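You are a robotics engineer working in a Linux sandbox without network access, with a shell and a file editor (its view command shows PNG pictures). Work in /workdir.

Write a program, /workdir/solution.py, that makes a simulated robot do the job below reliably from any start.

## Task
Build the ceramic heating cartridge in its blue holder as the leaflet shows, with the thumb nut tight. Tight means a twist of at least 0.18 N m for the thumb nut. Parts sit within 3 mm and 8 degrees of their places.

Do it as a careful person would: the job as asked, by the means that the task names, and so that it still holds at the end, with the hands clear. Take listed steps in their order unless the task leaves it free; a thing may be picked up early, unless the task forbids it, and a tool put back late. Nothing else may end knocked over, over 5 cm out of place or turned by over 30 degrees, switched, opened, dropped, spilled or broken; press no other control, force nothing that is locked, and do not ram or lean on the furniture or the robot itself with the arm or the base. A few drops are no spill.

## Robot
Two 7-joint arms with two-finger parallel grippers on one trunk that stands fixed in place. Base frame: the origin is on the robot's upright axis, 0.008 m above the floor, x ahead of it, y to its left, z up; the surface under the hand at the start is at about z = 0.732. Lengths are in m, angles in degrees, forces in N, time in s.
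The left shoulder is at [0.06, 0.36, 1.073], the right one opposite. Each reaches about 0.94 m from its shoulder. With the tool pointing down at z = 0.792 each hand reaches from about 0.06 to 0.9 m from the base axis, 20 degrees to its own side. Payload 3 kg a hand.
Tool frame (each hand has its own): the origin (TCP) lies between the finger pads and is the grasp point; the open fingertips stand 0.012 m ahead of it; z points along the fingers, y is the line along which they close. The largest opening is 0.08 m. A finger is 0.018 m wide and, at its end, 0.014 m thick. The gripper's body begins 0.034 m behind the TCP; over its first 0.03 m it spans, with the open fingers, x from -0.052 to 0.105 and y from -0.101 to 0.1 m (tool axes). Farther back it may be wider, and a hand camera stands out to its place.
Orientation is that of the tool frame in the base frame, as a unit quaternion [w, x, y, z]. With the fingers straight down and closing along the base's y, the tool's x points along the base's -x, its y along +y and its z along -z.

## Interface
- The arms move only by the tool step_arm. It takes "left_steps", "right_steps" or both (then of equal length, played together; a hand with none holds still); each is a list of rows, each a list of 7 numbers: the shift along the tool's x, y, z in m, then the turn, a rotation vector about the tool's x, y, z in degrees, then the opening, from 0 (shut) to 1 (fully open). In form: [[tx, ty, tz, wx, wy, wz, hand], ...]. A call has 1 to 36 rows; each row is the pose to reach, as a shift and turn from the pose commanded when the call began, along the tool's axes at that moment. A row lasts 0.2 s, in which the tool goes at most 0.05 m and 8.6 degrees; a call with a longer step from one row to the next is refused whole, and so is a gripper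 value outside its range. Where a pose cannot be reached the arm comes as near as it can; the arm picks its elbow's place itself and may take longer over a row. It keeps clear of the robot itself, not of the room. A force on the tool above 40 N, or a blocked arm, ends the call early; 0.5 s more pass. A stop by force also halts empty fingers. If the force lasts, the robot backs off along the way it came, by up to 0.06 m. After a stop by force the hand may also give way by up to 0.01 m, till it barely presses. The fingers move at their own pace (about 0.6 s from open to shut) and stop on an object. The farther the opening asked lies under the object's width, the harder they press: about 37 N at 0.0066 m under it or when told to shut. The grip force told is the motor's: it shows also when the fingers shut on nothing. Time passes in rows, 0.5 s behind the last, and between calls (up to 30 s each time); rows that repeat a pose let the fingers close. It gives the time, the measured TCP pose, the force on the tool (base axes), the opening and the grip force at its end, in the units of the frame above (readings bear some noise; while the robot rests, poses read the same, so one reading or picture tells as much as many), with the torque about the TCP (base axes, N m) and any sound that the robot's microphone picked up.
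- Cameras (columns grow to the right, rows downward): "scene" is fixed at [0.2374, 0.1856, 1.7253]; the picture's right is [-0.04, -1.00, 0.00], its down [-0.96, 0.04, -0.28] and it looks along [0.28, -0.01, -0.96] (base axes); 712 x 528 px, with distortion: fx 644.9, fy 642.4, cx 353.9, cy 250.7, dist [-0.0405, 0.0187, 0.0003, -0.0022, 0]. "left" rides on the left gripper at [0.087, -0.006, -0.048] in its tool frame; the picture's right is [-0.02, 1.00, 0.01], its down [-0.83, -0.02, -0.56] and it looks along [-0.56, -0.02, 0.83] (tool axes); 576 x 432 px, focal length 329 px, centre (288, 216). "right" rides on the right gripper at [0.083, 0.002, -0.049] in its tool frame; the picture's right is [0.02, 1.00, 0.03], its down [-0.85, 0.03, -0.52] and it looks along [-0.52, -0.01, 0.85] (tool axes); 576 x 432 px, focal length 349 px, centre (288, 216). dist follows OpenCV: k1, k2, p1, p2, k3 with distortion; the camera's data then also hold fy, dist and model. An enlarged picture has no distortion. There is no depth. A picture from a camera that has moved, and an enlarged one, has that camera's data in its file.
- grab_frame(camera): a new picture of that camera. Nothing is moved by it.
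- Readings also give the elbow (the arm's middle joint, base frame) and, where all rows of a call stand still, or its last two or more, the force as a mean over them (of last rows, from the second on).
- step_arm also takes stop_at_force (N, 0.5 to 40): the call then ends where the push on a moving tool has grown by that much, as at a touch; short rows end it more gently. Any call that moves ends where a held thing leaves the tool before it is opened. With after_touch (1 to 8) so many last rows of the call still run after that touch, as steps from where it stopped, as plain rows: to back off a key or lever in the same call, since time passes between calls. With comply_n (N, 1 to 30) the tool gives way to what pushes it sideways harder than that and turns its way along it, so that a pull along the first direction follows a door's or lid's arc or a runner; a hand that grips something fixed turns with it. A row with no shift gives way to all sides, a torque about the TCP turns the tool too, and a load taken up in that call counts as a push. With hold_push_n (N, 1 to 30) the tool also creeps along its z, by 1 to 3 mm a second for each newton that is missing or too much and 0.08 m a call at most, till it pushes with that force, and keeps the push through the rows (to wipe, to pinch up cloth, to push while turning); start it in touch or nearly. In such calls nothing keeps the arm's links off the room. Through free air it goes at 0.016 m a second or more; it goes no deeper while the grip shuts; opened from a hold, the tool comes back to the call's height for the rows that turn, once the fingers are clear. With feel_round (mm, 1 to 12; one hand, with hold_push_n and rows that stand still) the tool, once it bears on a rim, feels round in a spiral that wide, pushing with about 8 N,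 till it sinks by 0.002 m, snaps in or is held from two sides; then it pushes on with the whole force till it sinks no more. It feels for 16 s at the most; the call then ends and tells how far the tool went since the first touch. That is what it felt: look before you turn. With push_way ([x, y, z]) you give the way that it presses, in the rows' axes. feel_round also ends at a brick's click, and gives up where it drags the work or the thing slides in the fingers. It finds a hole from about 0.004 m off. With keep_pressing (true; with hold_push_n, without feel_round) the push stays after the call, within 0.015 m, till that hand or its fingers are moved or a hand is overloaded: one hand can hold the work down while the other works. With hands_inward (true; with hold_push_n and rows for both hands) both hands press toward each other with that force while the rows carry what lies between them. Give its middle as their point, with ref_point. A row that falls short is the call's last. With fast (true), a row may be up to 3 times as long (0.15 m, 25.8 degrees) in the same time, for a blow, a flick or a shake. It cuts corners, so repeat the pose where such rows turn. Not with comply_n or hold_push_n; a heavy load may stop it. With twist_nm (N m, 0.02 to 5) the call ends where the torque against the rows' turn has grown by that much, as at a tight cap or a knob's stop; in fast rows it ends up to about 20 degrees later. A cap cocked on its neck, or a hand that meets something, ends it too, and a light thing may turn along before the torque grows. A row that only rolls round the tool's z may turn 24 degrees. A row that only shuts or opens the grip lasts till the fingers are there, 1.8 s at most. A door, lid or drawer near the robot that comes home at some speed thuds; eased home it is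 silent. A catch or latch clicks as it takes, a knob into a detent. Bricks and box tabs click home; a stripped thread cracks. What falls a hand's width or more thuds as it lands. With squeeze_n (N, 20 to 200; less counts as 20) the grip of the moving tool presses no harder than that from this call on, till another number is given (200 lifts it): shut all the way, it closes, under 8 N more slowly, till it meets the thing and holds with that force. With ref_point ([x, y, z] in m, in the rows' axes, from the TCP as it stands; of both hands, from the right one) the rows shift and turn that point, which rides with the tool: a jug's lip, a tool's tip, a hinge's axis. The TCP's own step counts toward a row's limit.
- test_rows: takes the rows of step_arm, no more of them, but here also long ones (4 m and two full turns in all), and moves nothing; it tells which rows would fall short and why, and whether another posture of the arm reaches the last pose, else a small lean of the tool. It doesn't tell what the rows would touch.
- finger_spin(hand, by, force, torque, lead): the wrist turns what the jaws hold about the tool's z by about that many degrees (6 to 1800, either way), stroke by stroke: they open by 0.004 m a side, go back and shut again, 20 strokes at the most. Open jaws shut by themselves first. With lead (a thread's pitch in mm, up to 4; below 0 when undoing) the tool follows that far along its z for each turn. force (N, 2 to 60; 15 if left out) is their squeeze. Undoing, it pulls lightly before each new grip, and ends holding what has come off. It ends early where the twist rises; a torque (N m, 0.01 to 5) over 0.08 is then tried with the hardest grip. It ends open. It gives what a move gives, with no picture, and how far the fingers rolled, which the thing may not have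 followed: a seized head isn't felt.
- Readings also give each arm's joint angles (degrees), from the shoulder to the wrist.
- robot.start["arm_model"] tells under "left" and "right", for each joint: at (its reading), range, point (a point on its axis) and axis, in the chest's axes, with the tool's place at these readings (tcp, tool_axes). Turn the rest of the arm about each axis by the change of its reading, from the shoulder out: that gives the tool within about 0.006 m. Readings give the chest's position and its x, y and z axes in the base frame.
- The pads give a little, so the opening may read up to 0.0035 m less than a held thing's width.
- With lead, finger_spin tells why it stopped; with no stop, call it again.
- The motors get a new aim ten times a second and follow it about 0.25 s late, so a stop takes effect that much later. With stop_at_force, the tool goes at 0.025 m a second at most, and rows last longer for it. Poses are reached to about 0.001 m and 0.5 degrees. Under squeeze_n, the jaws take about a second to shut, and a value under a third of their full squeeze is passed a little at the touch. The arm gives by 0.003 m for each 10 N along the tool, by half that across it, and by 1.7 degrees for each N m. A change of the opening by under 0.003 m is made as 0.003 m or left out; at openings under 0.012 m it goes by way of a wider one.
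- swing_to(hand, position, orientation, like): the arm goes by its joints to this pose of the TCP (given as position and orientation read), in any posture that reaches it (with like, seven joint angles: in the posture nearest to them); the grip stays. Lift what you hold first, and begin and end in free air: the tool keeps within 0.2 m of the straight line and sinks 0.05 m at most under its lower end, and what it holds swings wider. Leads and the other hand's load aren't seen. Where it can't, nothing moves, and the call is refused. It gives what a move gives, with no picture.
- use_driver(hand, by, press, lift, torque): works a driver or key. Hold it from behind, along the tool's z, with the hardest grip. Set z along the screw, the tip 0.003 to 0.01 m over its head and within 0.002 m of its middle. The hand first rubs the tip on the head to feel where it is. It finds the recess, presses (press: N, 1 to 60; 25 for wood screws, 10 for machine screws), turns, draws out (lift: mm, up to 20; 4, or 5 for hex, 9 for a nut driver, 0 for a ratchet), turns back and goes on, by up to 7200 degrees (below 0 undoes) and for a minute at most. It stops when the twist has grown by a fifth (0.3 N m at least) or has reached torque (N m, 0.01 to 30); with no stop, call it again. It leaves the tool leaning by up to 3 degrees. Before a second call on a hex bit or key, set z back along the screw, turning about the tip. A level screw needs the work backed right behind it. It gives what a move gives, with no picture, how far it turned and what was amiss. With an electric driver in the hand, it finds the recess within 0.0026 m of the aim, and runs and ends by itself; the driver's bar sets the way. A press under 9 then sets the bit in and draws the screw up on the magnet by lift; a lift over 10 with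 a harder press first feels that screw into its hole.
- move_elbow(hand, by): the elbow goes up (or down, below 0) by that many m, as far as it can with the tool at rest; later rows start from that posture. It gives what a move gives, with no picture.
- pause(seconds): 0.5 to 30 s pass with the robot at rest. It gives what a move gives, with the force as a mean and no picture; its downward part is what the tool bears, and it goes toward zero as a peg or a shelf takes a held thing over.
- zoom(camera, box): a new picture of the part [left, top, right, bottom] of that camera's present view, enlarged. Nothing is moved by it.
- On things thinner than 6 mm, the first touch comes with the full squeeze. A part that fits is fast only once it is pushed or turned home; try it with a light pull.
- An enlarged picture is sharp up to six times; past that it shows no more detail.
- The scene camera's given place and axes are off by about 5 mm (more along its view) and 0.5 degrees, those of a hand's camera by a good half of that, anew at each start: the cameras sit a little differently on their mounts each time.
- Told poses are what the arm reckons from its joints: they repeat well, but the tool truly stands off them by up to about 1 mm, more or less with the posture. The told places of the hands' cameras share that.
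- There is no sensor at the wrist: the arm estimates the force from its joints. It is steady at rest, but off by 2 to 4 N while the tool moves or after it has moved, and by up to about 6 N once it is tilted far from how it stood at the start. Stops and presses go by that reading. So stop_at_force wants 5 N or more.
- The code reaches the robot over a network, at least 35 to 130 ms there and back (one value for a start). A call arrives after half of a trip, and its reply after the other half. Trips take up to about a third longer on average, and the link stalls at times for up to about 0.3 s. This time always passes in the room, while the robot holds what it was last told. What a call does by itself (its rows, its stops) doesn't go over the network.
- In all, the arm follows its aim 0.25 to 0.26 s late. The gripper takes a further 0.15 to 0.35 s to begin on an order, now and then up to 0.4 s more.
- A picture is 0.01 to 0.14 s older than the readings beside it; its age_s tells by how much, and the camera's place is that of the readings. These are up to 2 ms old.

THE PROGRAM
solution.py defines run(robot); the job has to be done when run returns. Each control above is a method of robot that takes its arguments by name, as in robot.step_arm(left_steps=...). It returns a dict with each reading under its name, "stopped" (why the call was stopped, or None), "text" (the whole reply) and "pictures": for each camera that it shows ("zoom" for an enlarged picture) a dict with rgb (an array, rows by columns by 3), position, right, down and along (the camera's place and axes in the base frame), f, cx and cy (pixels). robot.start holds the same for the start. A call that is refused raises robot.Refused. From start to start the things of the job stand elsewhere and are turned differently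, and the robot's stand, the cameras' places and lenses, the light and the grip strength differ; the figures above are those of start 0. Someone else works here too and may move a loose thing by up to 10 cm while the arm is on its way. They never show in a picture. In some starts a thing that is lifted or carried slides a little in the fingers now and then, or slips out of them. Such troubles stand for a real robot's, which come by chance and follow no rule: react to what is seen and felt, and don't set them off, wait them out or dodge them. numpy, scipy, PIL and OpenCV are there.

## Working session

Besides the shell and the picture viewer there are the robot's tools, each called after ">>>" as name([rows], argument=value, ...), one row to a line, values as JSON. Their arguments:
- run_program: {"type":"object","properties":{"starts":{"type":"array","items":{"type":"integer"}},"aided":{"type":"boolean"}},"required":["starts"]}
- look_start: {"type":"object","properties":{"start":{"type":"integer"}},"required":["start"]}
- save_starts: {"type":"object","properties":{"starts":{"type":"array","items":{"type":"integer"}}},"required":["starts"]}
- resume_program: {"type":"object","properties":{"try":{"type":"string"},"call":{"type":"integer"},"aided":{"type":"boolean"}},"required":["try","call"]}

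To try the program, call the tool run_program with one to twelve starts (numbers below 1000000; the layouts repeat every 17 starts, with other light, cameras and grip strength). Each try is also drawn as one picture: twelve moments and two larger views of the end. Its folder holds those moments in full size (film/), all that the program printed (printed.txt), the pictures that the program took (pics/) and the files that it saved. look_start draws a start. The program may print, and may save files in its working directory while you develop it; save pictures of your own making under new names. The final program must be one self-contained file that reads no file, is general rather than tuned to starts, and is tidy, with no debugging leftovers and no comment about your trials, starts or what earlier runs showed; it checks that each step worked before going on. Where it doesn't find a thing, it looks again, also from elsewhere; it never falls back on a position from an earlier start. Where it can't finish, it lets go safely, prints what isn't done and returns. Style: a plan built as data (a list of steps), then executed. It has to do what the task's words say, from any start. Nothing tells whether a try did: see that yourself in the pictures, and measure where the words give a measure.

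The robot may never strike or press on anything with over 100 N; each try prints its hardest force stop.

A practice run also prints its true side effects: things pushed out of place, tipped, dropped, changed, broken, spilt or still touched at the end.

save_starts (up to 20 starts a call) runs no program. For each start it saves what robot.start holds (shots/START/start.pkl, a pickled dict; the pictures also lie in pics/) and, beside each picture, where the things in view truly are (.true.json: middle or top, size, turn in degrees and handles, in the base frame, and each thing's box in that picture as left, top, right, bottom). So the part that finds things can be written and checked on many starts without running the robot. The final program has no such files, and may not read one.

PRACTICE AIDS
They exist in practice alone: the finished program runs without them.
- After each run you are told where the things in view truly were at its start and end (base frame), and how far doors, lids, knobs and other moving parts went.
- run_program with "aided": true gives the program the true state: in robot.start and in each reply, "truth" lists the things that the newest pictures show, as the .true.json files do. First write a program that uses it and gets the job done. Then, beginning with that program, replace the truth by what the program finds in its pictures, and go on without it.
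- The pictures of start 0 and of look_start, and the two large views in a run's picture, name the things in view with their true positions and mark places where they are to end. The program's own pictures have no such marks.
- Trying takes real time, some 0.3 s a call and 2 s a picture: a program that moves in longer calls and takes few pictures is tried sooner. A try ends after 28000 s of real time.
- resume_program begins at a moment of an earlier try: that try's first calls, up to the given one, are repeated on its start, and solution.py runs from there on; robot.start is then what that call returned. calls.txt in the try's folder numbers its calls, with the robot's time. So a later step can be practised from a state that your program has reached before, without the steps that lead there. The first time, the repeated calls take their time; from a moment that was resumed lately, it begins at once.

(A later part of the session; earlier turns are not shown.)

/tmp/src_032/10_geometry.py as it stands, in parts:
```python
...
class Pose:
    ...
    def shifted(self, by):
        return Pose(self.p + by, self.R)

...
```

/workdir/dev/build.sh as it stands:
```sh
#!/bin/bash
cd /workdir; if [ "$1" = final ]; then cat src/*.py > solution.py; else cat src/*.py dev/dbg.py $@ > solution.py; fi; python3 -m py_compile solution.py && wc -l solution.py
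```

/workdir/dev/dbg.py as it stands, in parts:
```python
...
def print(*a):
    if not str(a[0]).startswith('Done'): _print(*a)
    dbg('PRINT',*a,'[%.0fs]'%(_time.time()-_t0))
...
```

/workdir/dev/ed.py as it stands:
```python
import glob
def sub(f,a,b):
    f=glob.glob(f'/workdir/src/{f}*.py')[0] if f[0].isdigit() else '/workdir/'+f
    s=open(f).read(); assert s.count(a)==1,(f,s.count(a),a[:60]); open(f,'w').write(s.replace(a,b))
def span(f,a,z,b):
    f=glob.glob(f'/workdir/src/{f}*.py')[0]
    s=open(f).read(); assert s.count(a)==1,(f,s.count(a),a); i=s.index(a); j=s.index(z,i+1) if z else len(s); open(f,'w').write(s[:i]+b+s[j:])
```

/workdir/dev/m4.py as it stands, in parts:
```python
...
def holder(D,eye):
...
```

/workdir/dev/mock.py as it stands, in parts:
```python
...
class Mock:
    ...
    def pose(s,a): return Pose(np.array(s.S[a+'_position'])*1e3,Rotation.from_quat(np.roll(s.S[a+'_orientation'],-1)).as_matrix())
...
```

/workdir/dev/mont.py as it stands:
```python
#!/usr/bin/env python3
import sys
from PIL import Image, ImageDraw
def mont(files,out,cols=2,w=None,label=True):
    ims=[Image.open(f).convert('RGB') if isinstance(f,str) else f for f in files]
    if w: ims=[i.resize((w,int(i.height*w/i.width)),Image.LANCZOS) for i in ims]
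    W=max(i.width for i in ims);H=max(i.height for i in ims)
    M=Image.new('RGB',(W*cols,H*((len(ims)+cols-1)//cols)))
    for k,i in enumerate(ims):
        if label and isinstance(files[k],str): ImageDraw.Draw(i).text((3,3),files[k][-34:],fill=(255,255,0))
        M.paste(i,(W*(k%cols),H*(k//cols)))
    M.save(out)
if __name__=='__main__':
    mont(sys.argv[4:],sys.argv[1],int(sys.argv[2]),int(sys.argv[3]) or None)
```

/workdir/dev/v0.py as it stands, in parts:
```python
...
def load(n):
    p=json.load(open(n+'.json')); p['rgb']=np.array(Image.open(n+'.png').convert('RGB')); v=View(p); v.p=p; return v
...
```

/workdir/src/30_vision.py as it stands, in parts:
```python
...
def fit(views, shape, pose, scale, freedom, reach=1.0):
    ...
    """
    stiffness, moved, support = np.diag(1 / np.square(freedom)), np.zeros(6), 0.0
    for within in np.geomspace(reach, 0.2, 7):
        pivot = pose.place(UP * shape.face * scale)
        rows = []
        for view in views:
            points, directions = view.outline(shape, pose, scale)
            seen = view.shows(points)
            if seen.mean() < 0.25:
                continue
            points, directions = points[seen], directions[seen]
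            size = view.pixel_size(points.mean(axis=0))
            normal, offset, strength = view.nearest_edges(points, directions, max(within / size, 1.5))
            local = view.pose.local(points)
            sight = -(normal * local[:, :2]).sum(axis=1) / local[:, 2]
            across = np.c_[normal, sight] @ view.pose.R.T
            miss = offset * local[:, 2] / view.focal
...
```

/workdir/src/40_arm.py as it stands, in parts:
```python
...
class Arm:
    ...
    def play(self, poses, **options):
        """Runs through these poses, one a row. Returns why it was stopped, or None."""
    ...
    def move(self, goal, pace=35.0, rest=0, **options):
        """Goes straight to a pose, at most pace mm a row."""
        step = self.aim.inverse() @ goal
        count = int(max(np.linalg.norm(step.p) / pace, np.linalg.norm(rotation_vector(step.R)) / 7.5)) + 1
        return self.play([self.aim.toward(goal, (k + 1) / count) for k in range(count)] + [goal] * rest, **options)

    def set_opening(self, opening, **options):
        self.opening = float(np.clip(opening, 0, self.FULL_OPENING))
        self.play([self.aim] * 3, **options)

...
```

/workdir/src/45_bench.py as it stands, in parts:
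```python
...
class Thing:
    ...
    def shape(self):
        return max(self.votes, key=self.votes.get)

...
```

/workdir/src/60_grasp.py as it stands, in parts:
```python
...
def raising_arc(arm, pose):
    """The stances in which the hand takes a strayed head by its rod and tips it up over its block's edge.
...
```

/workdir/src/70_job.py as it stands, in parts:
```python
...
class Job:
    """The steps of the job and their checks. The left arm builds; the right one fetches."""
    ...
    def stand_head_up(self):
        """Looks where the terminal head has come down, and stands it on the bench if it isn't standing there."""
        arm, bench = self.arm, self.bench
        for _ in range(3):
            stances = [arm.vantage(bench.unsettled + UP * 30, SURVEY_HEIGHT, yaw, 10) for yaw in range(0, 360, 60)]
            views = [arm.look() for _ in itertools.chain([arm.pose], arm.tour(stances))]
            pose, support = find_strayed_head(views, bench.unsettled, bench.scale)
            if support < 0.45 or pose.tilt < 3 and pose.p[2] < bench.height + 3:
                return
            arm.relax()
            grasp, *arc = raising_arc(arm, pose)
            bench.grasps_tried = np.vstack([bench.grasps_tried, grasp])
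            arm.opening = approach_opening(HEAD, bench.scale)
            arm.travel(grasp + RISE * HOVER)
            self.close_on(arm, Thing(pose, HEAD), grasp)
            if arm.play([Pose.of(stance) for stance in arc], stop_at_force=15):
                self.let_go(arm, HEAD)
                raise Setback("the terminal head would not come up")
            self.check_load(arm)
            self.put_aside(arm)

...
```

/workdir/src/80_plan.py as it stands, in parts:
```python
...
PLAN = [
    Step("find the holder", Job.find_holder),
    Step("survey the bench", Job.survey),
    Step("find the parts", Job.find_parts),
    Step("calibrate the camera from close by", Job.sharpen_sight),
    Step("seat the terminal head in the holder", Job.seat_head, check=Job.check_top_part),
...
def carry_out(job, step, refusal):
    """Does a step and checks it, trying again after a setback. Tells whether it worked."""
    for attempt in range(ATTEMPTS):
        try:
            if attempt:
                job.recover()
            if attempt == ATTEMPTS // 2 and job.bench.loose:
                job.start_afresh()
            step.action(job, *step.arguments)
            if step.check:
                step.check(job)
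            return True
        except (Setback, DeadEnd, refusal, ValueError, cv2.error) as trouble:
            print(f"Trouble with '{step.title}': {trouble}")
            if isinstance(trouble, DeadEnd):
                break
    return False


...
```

View /tmp/m.jpg

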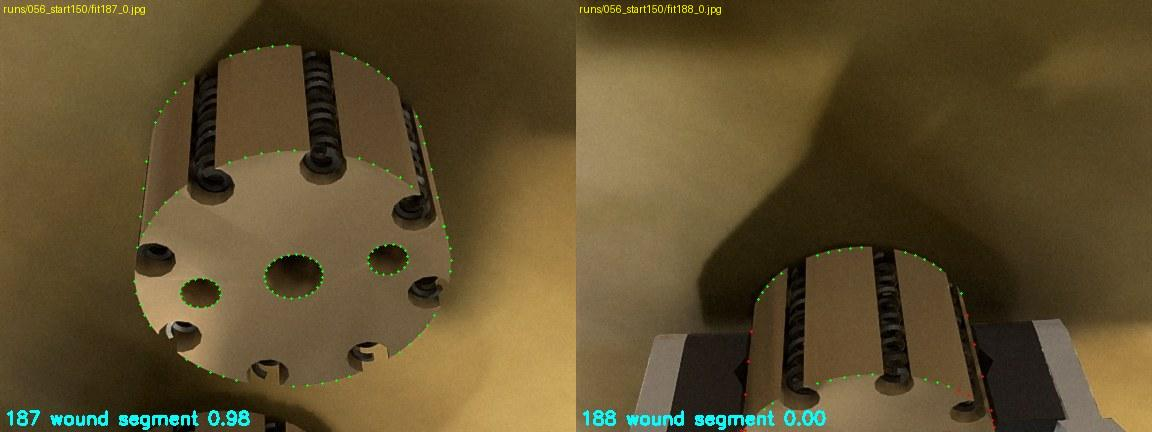

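```bash
cd /workdir && python3 - <<'E'
import sys; sys.path.insert(0,'dev')
from ed import *
sub('30','if seen.mean() < 0.25:','if seen.mean() < 0.2:')
import glob,json
from PIL import Image
from mont import mont
ims=[]
for s in list(range(0,35))+[5100,170000]:
    for f in glob.glob(f'shots/{s}/pics/*scene.true.json'):
        T=json.load(open(f)); T=T if isinstance(T,list) else T.get('things',T)
        for t in T:
            if 'leaflet' in t['name']:
                im=Image.open(f.replace('.true.json','.png')).convert('RGB').crop([int(v) for v in t['box']]); ims.append(im.resize((380,230),Image.LANCZOS))
print(len(ims)); mont(ims[:20],'/tmp/m.jpg',4)
E
```

```text
18
```

View /tmp/m.jpg

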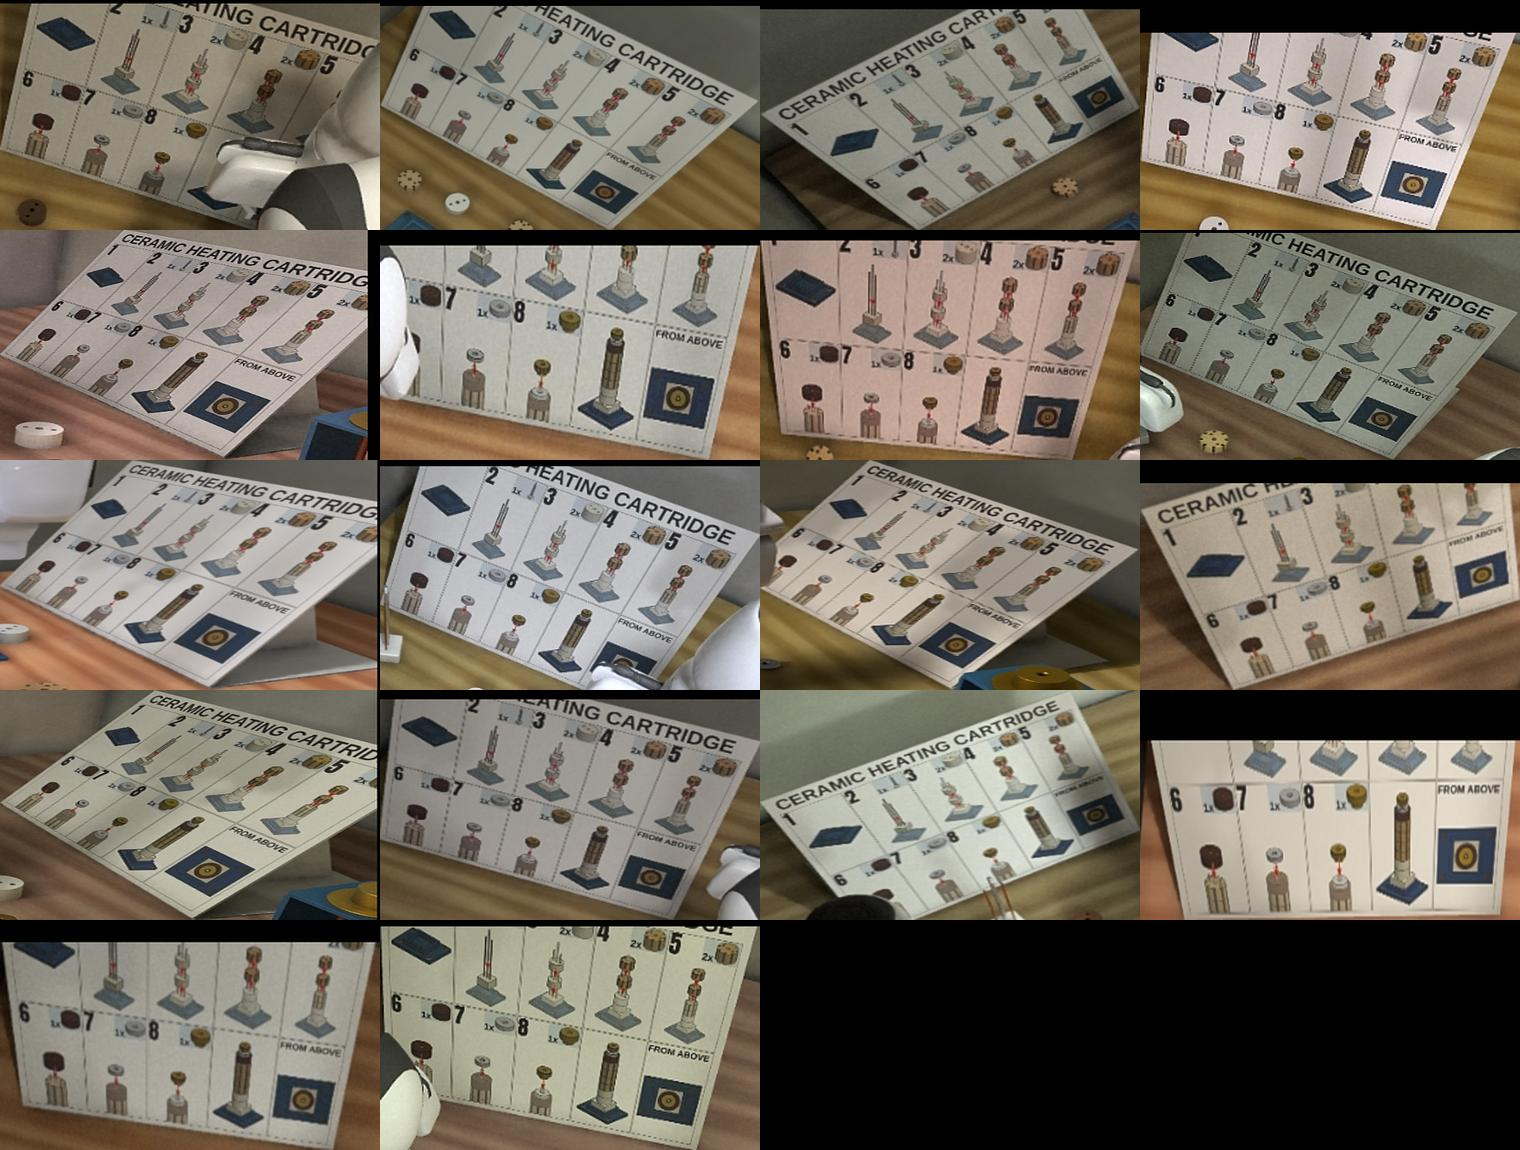

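```bash
cd /workdir && cat > dev/chaos4.py <<'E'

_co=Job.calibrate_on; _done=set()
def _c4(self,arm,thing):
    if arm.side not in _done:
        _done.add(arm.side); thing.pose=thing.pose.shifted(np.array([-55,-40,0.])); print('STALE',arm.side,thing.shape.name)
    return _co(self,arm,thing)
Job.calibrate_on=_c4
PLAN[7:]=[]
E
OMP_NUM_THREADS=1 python3 dev/mock.py 0 1 | grep FAIL | cut -c1-250; dev/build.sh dev/chaos4.py
```

```text
(24, 1) ter-20 >Rwhi0 >Rwhi0 whi45 FAIL neither hand can get at the white spacer [([149.0, 4.0], [786.0, 30.0])] rows 327 bad 0 26s
2135 solution.py
```

>>> run_program(starts=[143,1027], aided=true)

```text
start 143: the program ran to its end; ended at 556 s after 376 calls; force stops 0; side effects: none; picture: runs/057_start143/film.png
truly, at the start (base frame, m): terminal head middle [0.707, 0.321, 0.843], turned 66.0 degrees; white spacer middle [0.738, 0.033, 0.756], turned 140.0 degrees; white spacer middle [0.723, -0.222, 0.756], turned 104.0 degrees; wound segment middle [0.742, 0.122, 0.756], turned 75.0 degrees; wound segment middle [0.632, -0.074, 0.756], turned -64.0 degrees; wound segment middle [0.69, 0.185, 0.756], turned -88.0 degrees; wound segment middle [0.737, -0.078, 0.756], turned 2.0 degrees; brown end piece middle [0.62, -0.144, 0.754], turned -106.0 degrees; thick washer middle [0.391, -0.101, 0.749], turned 158.0 degrees; thumb nut middle [0.451, -0.009, 0.754], turned 100.0 degrees; copper short element middle [0.78, -0.406, 0.81], turned -101.0 degrees; round cover middle [0.655, -0.587, 0.909], turned -101.0 degrees
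truly, at the end (base frame, m): terminal head middle [0.643, 0.056, 0.851], turned -100.0 degrees; white spacer middle [0.642, 0.056, 0.791], turned 82.0 degrees; white spacer middle [0.643, 0.057, 0.813], turned 80.0 degrees; wound segment middle [0.742, 0.122, 0.756], turned 75.0 degrees; wound segment middle [0.632, -0.074, 0.756], turned -64.0 degrees; wound segment middle [0.69, 0.185, 0.756], turned -88.0 degrees; wound segment middle [0.737, -0.078, 0.756], turned 2.0 degrees; brown end piece middle [0.62, -0.144, 0.754], turned -106.0 degrees; thick washer middle [0.391, -0.101, 0.749], turned 158.0 degrees; thumb nut middle [0.451, -0.009, 0.754], turned 100.0 degrees; round cover middle [0.655, -0.587, 0.909], turned -101.0 degrees; cartridge leaflet middle [0.94, 0.01, 0.887], turned -97.0 degrees; small boiler middle [0.666, -0.589, 0.82], turned -101.0 degrees; copper short element middle [0.78, -0.406, 0.81], turned -101.0 degrees
STALE left wound segment
Trouble with 'calibrate the camera from close by': the wound segment was not seen clearly from enough sides
Trouble with 'put a white spacer on the rod': the left arm was stopped on its way: stopped in row 5 (left hand): the held thing left the tool; the commanded pose is now the measured one
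STALE right white spacer
Trouble with 'put a white spacer on the rod': the white spacer was not seen clearly from enough sides
Trouble with 'put a white spacer on the rod': the white spacer is not in the fingers

start 1027: the program ran to its end; ended at 501 s after 312 calls; force stops 0; side effects: none; picture: runs/057_start1027/film.png
truly, at the start (base frame, m): terminal head middle [0.707, 0.321, 0.843], turned 66.0 degrees; white spacer middle [0.738, 0.033, 0.756], turned 140.0 degrees; white spacer middle [0.723, -0.222, 0.756], turned 104.0 degrees; wound segment middle [0.742, 0.122, 0.756], turned 75.0 degrees; wound segment middle [0.632, -0.074, 0.756], turned -64.0 degrees; wound segment middle [0.69, 0.185, 0.756], turned -88.0 degrees; wound segment middle [0.737, -0.078, 0.756], turned 2.0 degrees; brown end piece middle [0.62, -0.144, 0.754], turned -106.0 degrees; thick washer middle [0.391, -0.101, 0.749], turned 158.0 degrees; thumb nut middle [0.451, -0.009, 0.754], turned 100.0 degrees; copper short element middle [0.78, -0.406, 0.81], turned -101.0 degrees; round cover middle [0.655, -0.587, 0.909], turned -101.0 degrees
truly, at the end (base frame, m): terminal head middle [0.642, 0.057, 0.851], turned 79.0 degrees; white spacer middle [0.642, 0.057, 0.791], turned -100.0 degrees; white spacer middle [0.642, 0.057, 0.813], turned 80.0 degrees; wound segment middle [0.742, 0.122, 0.756], turned 75.0 degrees; wound segment middle [0.632, -0.074, 0.756], turned -64.0 degrees; wound segment middle [0.69, 0.185, 0.756], turned -88.0 degrees; wound segment middle [0.737, -0.078, 0.756], turned 2.0 degrees; brown end piece middle [0.62, -0.144, 0.754], turned -106.0 degrees; thick washer middle [0.391, -0.101, 0.749], turned 158.0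 degrees; thumb nut middle [0.451, -0.009, 0.754], turned 100.0 degrees; round cover middle [0.655, -0.587, 0.909], turned -101.0 degrees; cartridge leaflet middle [0.94, 0.01, 0.887], turned -97.0 degrees; small boiler middle [0.666, -0.589, 0.82], turned -101.0 degrees; copper short element middle [0.78, -0.406, 0.81], turned -101.0 degrees
STALE left wound segment
Trouble with 'calibrate the camera from close by': the wound segment was not seen clearly from enough sides
STALE right white spacer
Trouble with 'put a white spacer on the rod': the white spacer was not seen clearly from enough sides
```

```bash
cd /workdir && cat src/00_head.py src/10_geometry.py src/20_shapes.py src/32_finding.py
```

```text
"""Builds the ceramic heating cartridge in its blue holder."""
import contextlib
import functools
import itertools
from collections import Counter
from dataclasses import dataclass, replace
from typing import Callable

import cv2
import numpy as np
from scipy.ndimage import binary_fill_holes
from scipy.optimize import least_squares
from scipy.spatial.distance import cdist
from scipy.spatial.transform import Rotation


# ---------------------------------------------------------------- geometry

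UP = np.array([0.0, 0.0, 1.0])
BENCH_HEIGHT = 732.0  # roughly; it is measured at run time


def unit(vector):
    return vector / np.maximum(np.linalg.norm(vector, axis=-1, keepdims=True), 1e-9)


def rotation(vector):
    return Rotation.from_rotvec(np.asarray(vector, float), degrees=True).as_matrix()


def rotation_vector(matrix):
    return Rotation.from_matrix(matrix).as_rotvec(degrees=True)


def wrap(angle, period=360.0):
    return (angle + period / 2) % period - period / 2


def bearing(vector):
    return np.degrees(np.arctan2(vector[..., 1], vector[..., 0]))


def heading(angle):
    return rotation(np.multiply.outer(angle, UP))[..., 0]


def apart(a, b):
    """Distance of two points as seen from above."""
    return np.linalg.norm(a[..., :2] - b[..., :2], axis=-1)


def box_corners(x, y, z):
    return np.array(list(itertools.product(x, y, z)), float)


def balls(centres, radius):
    return np.insert(np.asarray(centres, float), 3, radius, axis=1)


def passing_gap(start, end, obstacles):
    """How far a straight line between two points keeps from some balls."""
    way, offsets = end - start, obstacles[:, :3] - start
    nearest = np.outer(np.clip(offsets @ way / max(way @ way, 1e-9), 0, 1), way)
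    return np.min(np.linalg.norm(offsets - nearest, axis=1) - obstacles[:, 3], initial=np.inf)


def tool_axes(yaw, lean=0.0):
    """Fingers down, turned by yaw; a positive lean raises the camera's side."""
    return rotation(np.multiply.outer(yaw, UP)) @ rotation(np.multiply.outer(180 + lean, [0, 1, 0]))


class Pose:
    """A rigid placement: position p and axes R."""

    def __init__(self, p=(0, 0, 0), R=None):
        self.p = np.array(p, float)
        self.R = np.eye(3) if R is None else R

    def __matmul__(self, other):
        return Pose(self.place(other.p), self.R @ other.R)

    def inverse(self):
        return Pose(-self.p @ self.R, self.R.T)

    def place(self, points):
        return self.p + np.asarray(points, float) @ self.R.T

    def local(self, points):
        return (points - self.p) @ self.R

    def shifted(self, by):
        return Pose(self.p + by, self.R)

    def at_height(self, z):
        return self.shifted(UP * (z - self.p[2]))

    def turned(self, vector, about=None):
        turn, about = rotation(vector), self.p if about is None else about
        return Pose(about + turn @ (self.p - about), turn @ self.R)

    def toward(self, other, share):
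        turn = rotation(share * rotation_vector(other.R @ self.R.T))
        return Pose(self.p + share * (other.p - self.p), turn @ self.R)

    @property
    def yaw(self):
        return wrap(bearing(self.R[:, 1]) - 90)

    @property
    def tilt(self):
        return float(np.degrees(np.arccos(np.clip(self.R[2, 2], -1, 1))))

    @property
    def lean(self):
        """The lean of a tool, as tool_axes takes it."""
        return float(np.degrees(np.arctan2(self.R[2, 0], -self.R[2, 2])))

    @property
    def stance(self):
        """A tool's pose as x, y, z, yaw and lean."""
        return np.array([*self.p, self.yaw, self.lean])

    @staticmethod
    def of(stance):
        return Pose(stance[:3], tool_axes(*stance[3:]))


RISE = np.array([0.0, 0.0, 1.0, 0.0, 0.0])


# ---------------------------------------------------------------- shapes of the kit
# Sizes are the kit's proportions; their common scale is measured at run time. A shape's frame
# stands in the middle of its underside. Its outline, for an eye given in that frame, is an array
# of rows (point, direction) along the edges that this eye can see.

ROD_TOP, THREAD_FOOT, PIN_TOP, BLOCK_TOP = 200.0, 185.0, 171.5, 28.0
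ROD_RADIUS, PIN_RADIUS, PIN_OFFSET, BLOCK_HALF = 2.8, 1.55, 11.5, 22.0
POCKET_FLOOR, POCKET_RIM, POCKET_HALF = 8.0, 20.0, 23.0
THREAD_PITCH, NUT_TRAVEL, COLLAR_RADIUS = 1.0, 6.0, 7.5
PROOF_TORQUE, FINAL_TORQUE = 0.2, 0.4  # N m; 0.18 is asked for, and the arm's reading of it is rough
LEAFLET_SLOPE, LEAFLET_TOP = 1.45, 300.0
TIPS = np.array([[0, 0, ROD_TOP], [-PIN_OFFSET, 0, PIN_TOP], [PIN_OFFSET, 0, PIN_TOP]])
SQUARE = np.array([[1, 1, 0], [-1, 1, 0], [-1, -1, 0], [1, -1, 0]])


def arc(centre, radius, angles):
    a = np.radians(angles)
    flat = np.zeros_like(a)
    return np.c_[centre + radius * np.c_[np.cos(a), np.sin(a), flat], -np.sin(a), np.cos(a), flat]


def circle(centre, radius, count):
    return arc(centre, radius, np.arange(count) * 360 / count)


def line(a, b, count):
    a, b = np.asarray(a, float), np.asarray(b, float)
    share = (np.arange(count)[:, None] + 0.5) / count
    return np.c_[a + share * (b - a), np.tile(unit(b - a), (count, 1))]


def polygon(corners, count):
    return np.vstack([line(a, b, count) for a, b in zip(corners, np.roll(corners, 1, axis=0))])


def flanks(x, radius, foot, top, eye, count):
    """The two side lines of an upright cylinder."""
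    toward = eye - [x, 0, 0]
    half = np.degrees(np.arccos(radius / max(np.hypot(*toward[:2]), radius)))
    feet = arc([x, 0, foot], radius, bearing(toward) + np.array([-half, half]))[:, :3]
    return np.vstack([line(f, f + UP * (top - foot), count if half > 20 else 0) for f in feet])


def rounded_box(half_x, half_y, height, fillet, eye, spacing):
    """The silhouette of a box with rounded edges."""
    half = np.array([half_x, half_y, height / 2]) - fillet
    rows = []
    for k, signs in itertools.product(range(3), itertools.product((-1, 1), repeat=2)):
        side, along = np.insert(signs, k, 0), np.eye(3)[k]
        middle = UP * height / 2 + side * half
        normal = unit(np.cross(along, eye - middle))
        normal *= np.sign(normal @ side)
        if np.all(normal * side >= 0):
            middle = middle + fillet * normal
            length = 2 * half[k] * np.linalg.norm(np.cross(along, unit(eye - middle)))
            rows.append(line(middle - half * along, middle + half * along, int(length / spacing)))
    return np.vstack(rows)


@dataclass(frozen=True)
class Disc:
    """A round part with a bore: a ceramic piece, the washer or the nut."""
    name: str
    radius: float
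    height: float
    bore: float
    chamfer: float = 0.0
    collar: float = 0.0
    pin_holes: bool = False
    grooves: bool = False

    @property
    def face(self):
        return self.height

    @property
    def middle(self):
        return UP * (self.collar + self.height) / 2

    @property
    def fallen(self):
        return FallenDisc(self.name, self.radius, self.height, self.bore, self.chamfer, self.collar)

    def rims(self):
        rims = [(self.height, self.radius), (self.collar, self.radius), (0, COLLAR_RADIUS)]
        return np.vstack([circle(UP * level, radius, 36)[:, :3] for level, radius in rims])

    def outline(self, eye):
        angles = np.arange(64) * 360 / 64
        if self.grooves:
            angles = angles[abs(wrap(angles, 45)) < 15]
        near = np.hypot(*eye[:2]) * np.cos(np.radians(angles - bearing(eye))) > self.radius * 1.2
        edge = self.chamfer * 0.3
        top, foot = self.height - edge, self.collar + edge
        front, back = (top, foot) if eye[2] > self.height / 2 else (foot, top)
        rows = [arc([0, 0, front], self.radius - edge, angles),
                arc([0, 0, back], self.radius - edge, angles[near]),
                flanks(0, self.radius, foot, top, eye, 4),
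                circle(UP * top * (front == top), self.bore + edge, 24)]
        if self.pin_holes:
            rows += [circle([x, 0, front], 2.4, 16) for x in (-PIN_OFFSET, PIN_OFFSET)]
        return np.vstack(rows)

    def bulk(self):
        rims = [circle(UP * level, self.radius - 3.5, 14)[:, :3] for level in np.arange(self.height - 3, 0, -11)]
        return balls(np.vstack([*rims, UP * (self.height - 3)]), 5)


class FallenDisc(Disc):
    """A round part that may have rolled about its axis, and may be seen from any side."""

    @property
    def tilts(self):
        """The tilts at which it can come to rest."""
        return (90, 180, np.degrees(np.arctan2(self.collar, self.radius - COLLAR_RADIUS))) if self.collar else (90,)

    def outline(self, eye):
        rows = np.vstack([super().outline(eye), flanks(0, self.radius, self.collar, self.height, eye, 14)])
        if self.collar:
            angles = np.arange(-180, 180, 10) if eye[2] < 0 else np.arange(-80, 81, 10)
            collar = np.vstack([arc([0, 0, 0], COLLAR_RADIUS, bearing(eye) + angles),
                                flanks(0, COLLAR_RADIUS, 0, self.collar, eye, 6)])
            toward = unit(eye - collar[:, :3])
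            crossing = collar[:, :3] + toward * (self.collar - collar[:, 2:3]) / np.maximum(toward[:, 2:], 1e-3)
            rows = np.vstack([rows, collar[np.hypot(*crossing.T[:2]) > self.radius]])
        spots = np.round(unit(rows[:, :3] - eye) * np.linalg.norm(eye) / (0.12 * self.radius))
        return rows[np.unique(spots, axis=0, return_index=True)[1]]


@dataclass(frozen=True)
class Head:
    """The terminal head, or the stretch of it between two heights."""
    name: str
    foot: float
    height: float
    face: float
    radius: float
    middle = np.zeros(3)

    @staticmethod
    def rims():
        return SQUARE * BLOCK_HALF

    def outline(self, eye):
        rows = [rounded_box(BLOCK_HALF, BLOCK_HALF, BLOCK_TOP, 3, eye, 2)] if not self.foot else []
        foot = max(self.foot, BLOCK_TOP)
        near, far = (bearing(eye) + side + np.linspace(-70, 70, 9) for side in (0, 180))
        for x in (-PIN_OFFSET, PIN_OFFSET):
            if foot < PIN_TOP - 4:
                rows.append(flanks(x, PIN_RADIUS, foot, min(self.height, PIN_TOP - 2), eye, 10))
            if foot < PIN_TOP < self.height:
                rows += [circle([x, 0, PIN_TOP], 0.6, 6), arc([x, 0, PIN_TOP - 2], PIN_RADIUS, near[::2])]
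            if not self.foot:
                rows.append(arc([x, 0, BLOCK_TOP], PIN_RADIUS, near[::2]))
        if foot < THREAD_FOOT:
            rows.append(flanks(0, ROD_RADIUS, foot, min(self.height, THREAD_FOOT), eye, 14))
        if self.height == ROD_TOP:
            rows += [flanks(0, 2.95, THREAD_FOOT + 1, ROD_TOP - 2, eye, 8), circle(UP * ROD_TOP, 2.0, 20),
                     arc(UP * ROD_TOP, 2.0, far)]
        return np.vstack(rows)

    @staticmethod
    def wire_frame():
        """The lines that show from any side: the block's edges, the rod and the pins."""
        corners = SQUARE * (BLOCK_HALF - 1) + UP
        return np.vstack([polygon(corners, 1), polygon(corners + UP * (BLOCK_TOP - 2), 1),
                          *(line(corner, corner + UP * (BLOCK_TOP - 2), 1) for corner in corners),
                          *(line([x, 0, BLOCK_TOP], [x, 0, top], 6) for x, _, top in TIPS)])

    @staticmethod
    def bulk():
        block = box_corners((-16, 0, 16), (-16, 0, 16), (BLOCK_TOP - 7,))
        rods = [line([x, 0, BLOCK_TOP], [x, 0, top + 4], 16)[:, :3] for x, _, top in TIPS]
        return balls(np.vstack([block, *rods]), 9)


@dataclass(frozen=True)
class Holder:
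    """The bolted plate with its square pocket; x runs along its long side."""
    name: str = "blue holder"
    radius: float = 64.0
    height: float = POCKET_RIM
    face: float = POCKET_FLOOR

    @staticmethod
    def outline(eye):
        bolts = [polygon(arc(corner * [40, 30, 0] + UP * 11.8, 5.9, np.arange(30, 360, 60))[:, :3], 2)
                 for corner in SQUARE]
        return np.vstack([rounded_box(50, 40, POCKET_FLOOR, 1.5, eye, 3),
                          polygon(SQUARE * POCKET_HALF + UP * (POCKET_RIM - 0.6), 10), *bolts])

    @staticmethod
    def bulk():
        plate, pocket = polygon(SQUARE * [45, 35, 0] + UP * 7, 9), polygon(SQUARE * 25 + UP * 16, 6)
        return balls(np.vstack([plate, pocket])[:, :3], 6)


HOLDER = Holder()
HEAD = Head("terminal head", 0, ROD_TOP, face=BLOCK_TOP, radius=31)
HEAD_BLOCK = Head("terminal head's block", 0, BLOCK_TOP + 20, face=BLOCK_TOP, radius=36)
ROD_TIP = Head("rod's tip", 150, ROD_TOP, face=ROD_TOP, radius=20)
SPACER = Disc("white spacer", 19, 22, 3.5, pin_holes=True)
SEGMENT = Disc("wound segment", 19, 22, 3.5, pin_holes=True, grooves=True)
END_PIECE = Disc("brown end piece", 19, 18, 3.5, pin_holes=True)
WASHER = Disc("thick washer", 14, 8, 3.5, chamfer=0.4)
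NUT = Disc("thumb nut", 13, 18, 3.2, chamfer=0.3, collar=8)
CERAMICS = (SPACER, SEGMENT, END_PIECE)


def resting(shape, place, axes, scale):
    """The pose in which a part with these axes touches a level surface, its middle over a place on it."""
    lowest = np.min(shape.rims() @ axes[2]) * scale
    return Pose(place - axes @ shape.middle * scale, axes).at_height(place[2] - lowest)


# ---------------------------------------------------------------- finding things

def blueness(view):
    tone = np.log(cv2.GaussianBlur(np.float32(view.rgb), (0, 0), 1.5) + 4)
    return tone[..., 2] - tone[..., 0]


def find_holder(view):
    """The best match for the holder: its score, its rough pose and the kit's rough scale."""
    blue = blueness(view)
    blue = (blue > max(np.median(blue) + 0.5, 0.1)) & (view.clear > 0)
    _, _, stats, middles = cv2.connectedComponentsWithStats(np.uint8(blue))
    matches = []
    for area, middle in zip(stats[1:, cv2.CC_STAT_AREA], middles[1:]):
        spot = view.meet(middle, BENCH_HEIGHT + POCKET_FLOOR)
        if 2500 < area * view.pixel_size(spot) ** 2 < 16000:
            edges = EdgeMap(view, Pose(spot), 120, 2.0)
            poses = [Pose(spot - UP * POCKET_FLOOR, rotation(UP * yaw)) for yaw in range(0, 180, 4)]
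            matches += [(*edges.peaks(HOLDER, poses, scale, 36)[0], scale) for scale in np.arange(0.87, 1.18, 0.03)]
    return max(matches, key=lambda match: match[0], default=(0.0, None, 1.0))


def find_bench_edge(views, origin, outward):
    """How far the bench's top runs on from a point that way, or None."""
    distances = np.arange(120, 520, 2.0)
    points = origin + distances[:, None, None] * outward + np.outer(np.arange(-240, 160, 4), np.cross(outward, UP))
    steps = []
    for view in views:
        field = np.where(view.shows(points)[..., None], view.sample(view.field, view.project(points)), np.nan)
        steps.append(field[4:] - field[:-4])
    steps = np.ma.masked_invalid(np.hstack(steps))
    strength = np.linalg.norm(np.ma.median(steps, axis=1).filled(0), axis=1) * (steps[..., 0].count(axis=1) > 50)
    first = np.argmax(strength > 0.6 * strength.max())
    return distances[first + 2 + np.argmax(strength[first:first + 5])] if strength.max() > 0.15 else None


def find_fixtures(views, bench):
    """Balls (x, y, z, radius) over the leaflet and the blue-footed equipment beside it.

    The views are laid out on the bench's top, where both show at their true foot. The leaflet
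    leans back from there; the equipment rises straight up and reaches on behind its blue parts.
    """
    cell = 4
    back, aside = np.mgrid[-160:440:cell, -700:400:cell]
    points = bench.holder.p - back[..., None] * bench.front + aside[..., None] * bench.left
    tones = np.ma.array([view.sample(blueness(view), view.project(points)) for view in views],
                        mask=[~view.shows(points) for view in views])
    tone, away = np.ma.median(tones, axis=0).filled(-9), np.hypot(back, aside)
    wood, blue = np.median(tone[(away > 80) & (away < 160)]), np.percentile(tone[away < 40], 70)
    inside = (away > 80) & (bench.from_edges(points) > 8)

    def patches(mask, deep, wide):
        kernel = np.ones((deep // cell | 1, wide // cell | 1), np.uint8)
        return cv2.morphologyEx(np.uint8(mask), cv2.MORPH_OPEN, kernel, borderValue=0)

    pale = patches(binary_fill_holes(inside & (back < 340) & (tone > max(0.6 * wood, wood + 0.18))), 44, 100)
    paper, outlines = np.zeros_like(pale), cv2.findContours(pale, cv2.RETR_EXTERNAL, cv2.CHAIN_APPROX_SIMPLE)[0]
    if outlines:
        cv2.fillConvexPoly(paper, cv2.convexHull(max(outlines, key=cv2.contourArea)), 1)
    height = (back - np.where(paper, back, 1e4).min(axis=0)) * LEAFLET_SLOPE
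    coarse, fine = (back % 24 == 0) & (aside % 24 == 0), (back % 8 == 0) & (aside % 12 == 0)
    sheet = (height >= 0) & (height < LEAFLET_TOP) & (coarse | fine & (height < 90))
    feet = points[patches(inside & (height < 0) & (tone > 0.35 * wood + 0.65 * blue), 12, 12) > 0]
    feet = np.vstack([feet + unit(feet - bench.holder.p) * behind for behind in (15, 60, 105)])
    feet = feet[np.unique(feet // 24, axis=0, return_index=True)[1]]
    return np.vstack([balls(points[sheet] + np.outer(height[sheet], UP), 5 + height[sheet] / 16),
                      *(balls(feet + UP * level, 30) for level in (25, 75, 125))])


def spot_things(view, bench):
    """The places on the bench where a view shows sharp edges that run all ways, clearest first."""
    edges = EdgeMap(view, Pose(view.pose.p).at_height(bench.height), 500, 1.5)
    on_top = edges.edges * (bench.from_edges(edges.points) > 6)[..., None]
    blur = functools.partial(cv2.GaussianBlur, ksize=(0, 0), sigmaX=9 / edges.grid)
    busy = blur(np.linalg.norm(on_top, axis=2)) - np.linalg.norm(blur(on_top), axis=2)
    peaks = (busy == cv2.dilate(busy, np.ones((21, 21)))) & (busy > 0.19)
    places = view.meet(view.project(edges.points[peaks][np.argsort(-busy[peaks])]), bench.height + 14) - UP * 14
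    return [place for place in places if bench.lies_open(place, view.pose.p)]


def swarm_to_head(maps, place, scale, tilts, count=30000):
    """Lets a swarm of poses close in, round by round, on one whose wire frame lies along edges in all views."""
    frame, draw = HEAD.wire_frame() * scale, np.random.default_rng(0)
    angles = draw.uniform([0, tilts[0], 0], [360, tilts[1], 180], (count, 3))
    axes = Rotation.from_euler("ZYZ", angles, degrees=True).as_matrix()
    behind = axes[..., 2] * [1, 1, 0] * draw.beta(0.3, 1, (count, 1)) * ROD_TOP
    feet = place - behind + draw.uniform([-80, -80, 0], [80, 80, 32], (count, 3))
    for blur in np.geomspace(9, 1, 16):
        points, directions = (part @ axes.swapaxes(1, 2) for part in np.hsplit(frame, 2))
        points += feet[:, None]
        scores = sum(edges.agreement(points, directions, blur + 1) for edges in maps).sum(axis=1)
        best = np.argsort(-scores * (points[..., 2].min(axis=1) > place[2] - blur - 1))[:150].repeat(50)
        leader, (shifts, turns) = Pose(feet[best[0]], axes[best[0]]), draw.normal(0, blur, (2, len(best), 3))
        feet, axes = feet[best] + shifts, axes[best] @ rotation(turns * [0.4, 0.4, 3])
    return leader


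def find_strayed_head(views, place, scale):
    """The pose of the terminal head near a place, however it has come to rest, and the share that fits."""
    maps = [EdgeMap(view, view.pose @ Pose(UP * 350), 320, 1.0) for view in views]
    poses = [swarm_to_head(maps, place, scale, tilts) for tilts in ((0, 3), (3, 40), (70, 98))]
    guesses = [pose @ Pose(R=rotation(UP * roll)) for pose in poses for roll in (0, 90)]
    return best_fit(views, HEAD, guesses, scale, FREE, 2.5)


def has_grooves(view, face, scale):
    """Whether the face of a ceramic piece shows the eight dark notches of a winding."""
    spots = circle([0, 0, 0], 16.2, 16)[:, None, :3] + box_corners((-1, 0, 1), (-1, 0, 1), (0,)) * 1.2
    darkest = np.log(view.sample(view.rgb, view.project(face.place(spots * scale)))[..., 1].min(axis=1) + 20.0)
    return np.median(darkest[::2] - darkest[1::2]) > 0.25


def merit_of(view, shape, guess, scale, freedom):
    """How well a shape, fitted from a guess at the right height, explains a view; and its pose."""
    pose, support = fit([view], shape, guess, scale, freedom, 1.5)
    in_view = view.shows(view.outline(shape, pose, scale)[0]).mean()
    return support * in_view - 0.04 * abs(pose.p[2] - guess.p[2]), pose


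def fallen_matches(view, shape, place, scale, span):
    """(merit, shape, pose) for each way in which a part may have come to lie near a place."""
    edges, fallen = EdgeMap(view, Pose(place + UP * shape.radius), span + 2.5 * shape.radius, 0.8), shape.fallen
    for tilt in fallen.tilts:
        poses = [resting(shape, place, rotation(UP * yaw) @ rotation([0, tilt, 0]), scale)
                 for yaw in range(0, 1 if tilt == 180 else 360 if shape.collar else 180, 6)]
        merit, pose = merit_of(view, fallen, edges.peaks(fallen, poses, scale, span)[0][1], scale, FALLEN)
        if merit > 0.55:
            yield merit, shape, pose


def recognise(view, place, scale, fallen=(), span=24):
    """The kind and pose of the part near a place, or None. It stands upright, unless its kind is among the fallen."""
    def trial(shape, guess):
        merit, pose = merit_of(view, shape, guess, scale, ON_TABLE)
        return merit, shape, pose

    def in_line(other):
        """Tries another shape, with its face on the same line of sight."""
        middle = view.meet(view.project(face.p), place[2] + other.face * scale)
        return trial(other, Pose(middle, face.R).at_height(place[2]))

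    def likelier(coloured, pale, tint):
        lead = coloured[0] - pale[0]
        by_shape = 2 * np.clip(view.nearness(place), 0.6, 4) * (lead - 0.8 * np.clip(lead, -0.08, 0.08))
        return coloured if np.clip(tint - 0.2, -0.2, 0.7) + by_shape > 0 else pale

    def tone(frame, radius):
        return np.log(view.colour(frame.place(circle([0, 0, 0], radius * scale, 36)[:, :3])) + 8)

    turns = range(0, 180, 8)
    merit, shape, pose = max(
        (trial(shape, search(view, shape, Pose(place), scale, span, (0,) if shape in (WASHER, NUT) else turns, 0.8))
         for shape in (SPACER, END_PIECE, WASHER, NUT, HEAD_BLOCK)), key=lambda result: result[0])
    face = pose @ Pose(UP * shape.face * scale)
    (red, green, blue), wood = tone(face, 7.5), tone(pose, shape.radius + 16)
    if shape is HEAD_BLOCK:
        shape = HEAD
    elif not shape.pin_holes:
        merit, shape, pose = likelier(in_line(NUT), in_line(WASHER), green - blue)
    elif has_grooves(view, face, scale):
        merit, shape, pose = in_line(SEGMENT)
    else:
        merit, shape, pose = likelier(in_line(END_PIECE), in_line(SPACER), red - blue - 0.7 * (green - wood[1]))
    others = [match for kind in fallen if kind is not HEAD for match in fallen_matches(view, kind, place, scale, span)]
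    merit, shape, pose = max([(merit, shape, pose), *others], key=lambda match: match[0])
    return (shape, pose) if merit > 0.47 else None
```

```bash
cd /workdir && dev/build.sh final && python3 - <<'E'
import ast,re,collections
s=open('solution.py').read(); t=ast.parse(s)
words=collections.Counter(re.findall(r'[A-Za-z_]\w*',s))
names=set()
for n in ast.walk(t):
    if isinstance(n,(ast.FunctionDef,ast.ClassDef)): names.add(n.name)
    elif isinstance(n,ast.Name) and isinstance(n.ctx,ast.Store): names.add(n.id)
    elif isinstance(n,ast.Attribute) and isinstance(n.ctx,ast.Store): names.add(n.attr)
    elif isinstance(n,ast.alias): names.add(n.asname or n.name)
print('once:',[n for n in names if words[n]==1])
for f in ast.walk(t):
    if isinstance(f,ast.FunctionDef):
        loads={n.id for n in ast.walk(f) if isinstance(n,ast.Name) and isinstance(n.ctx,ast.Load)}
        st={n.id for n in ast.walk(f) if isinstance(n,ast.Name) and isinstance(n.ctx,ast.Store)}|{a.arg for a in f.args.args}
        u=st-loads-{'_','self'}
        if u: print(f.name,u)
print('long:',[i+1 for i,l in enumerate(s.split('\n')) if len(l)>120])
E
grep -n "#" solution.py | grep -v "# -----" | cut -c1-170; grep -n "open(\|truth\|pickle\|print(\|rest=\|set_opening(.*," solution.py
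```

```text
2040 solution.py
once: ['__matmul__']
long: []
20:BENCH_HEIGHT = 732.0  # roughly; it is measured at run time
132:# Sizes are the kit's proportions; their common scale is measured at run time. A shape's frame
133:# stands in the middle of its underside. Its outline, for an eye given in that frame, is an array
134:# of rows (point, direction) along the edges that this eye can see.
140:PROOF_TORQUE, FINAL_TORQUE = 0.2, 0.4  # N m; 0.18 is asked for, and the arm's reading of it is rough
356:    # Brightness counts for less than hue, so that shadows and wood grain make weaker edges.
940:        self.fallen = set()  # the kinds of part that may not stand upright
941:        self.unsettled = None  # a place where a part has fallen or tipped and is yet to be looked at
1035:        thing.votes[shape] += weight * (1 if shape in (SPACER, WASHER) else 2)  # glare can make any kind look pale
1047:    WIDE_BERTH, NARROW_BERTH = 8.0, -4.0  # for the links, on top of the margins that tall obstacles are given
1054:        self.load = self.grip = None  # the thing in the fingers, and its pose in the tool frame
1212:# For calibrating: the tool's lean, its height (from 0 to 1), and where in the picture the thing is to lie.
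1341:LEAST_LEAN, MOST_LEAN, LEANING_HEIGHT = -25.0, 50.0, 18.0  # what the hand can do so near the bench
1515:    # -- getting ready
1580:    # -- handling
1690:            pose = arm.held.toward(pose, 0.4)  # glints on the metal's edges can feign so small a shift
1772:    # -- building
620:    return [place for place in places if bench.lies_open(place, view.pose.p)]
862:    def move(self, goal, pace=35.0, rest=0, **options):
868:    def set_opening(self, opening, **options):
991:    def lies_open(self, place, eye):
1291:        return (view.shows(circle(place + UP * 14, 22, 8)[:, :3]).mean() > 0.7 and bench.lies_open(place, view.pose.p)
1297:                and (pose.tilt < 30 or bench.lies_open(place, view.pose.p)))
1708:        arm.set_opening(approach_opening(shape, self.bench.scale))
1920:                print(f"The thumb nut withstands {withstood:.2f} N m.")
2027:            print(f"Trouble with '{step.title}': {trouble}")
2038:            print("Not done:", "; ".join(step.title for step in PLAN[number:]))
2040:        print("Done:", step.title)
```

```bash
cd /workdir && python3 - <<'E'
import sys; sys.path.insert(0,'dev')
from ed import *
sub('00','''"""Builds the ceramic heating cartridge in its blue holder."""''','''"""Builds the ceramic heating cartridge in its blue holder; the steps are listed in PLAN, at the end.

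Things are found and measured by fitting their outlines to the pictures of the hands' cameras.
Lengths are in mm and angles in degrees. A stance is a hand's pose as (x, y, z, yaw, lean).
"""''')
sub('40','def move(self, goal, pace=35.0, rest=0, **options):','def move(self, goal, pace=35.0, **options):')
sub('40',' for k in range(count)] + [goal] * rest, **options)',' for k in range(count)], **options)')
sub('40','def set_opening(self, opening, **options):','def set_opening(self, opening):')
sub('40','self.play([self.aim] * 3, **options)','self.play([self.aim] * 3)')
sub('70','grasp, *arc = raising_arc(arm, pose)','grasp, *way_up = raising_arc(arm, pose)')
sub('70','for stance in arc], stop','for stance in way_up], stop')
sub('80','refusal, ValueError, cv2.error)','refusal, ValueError, IndexError, cv2.error)')
E
dev/build.sh
```

```text
2131 solution.py
```

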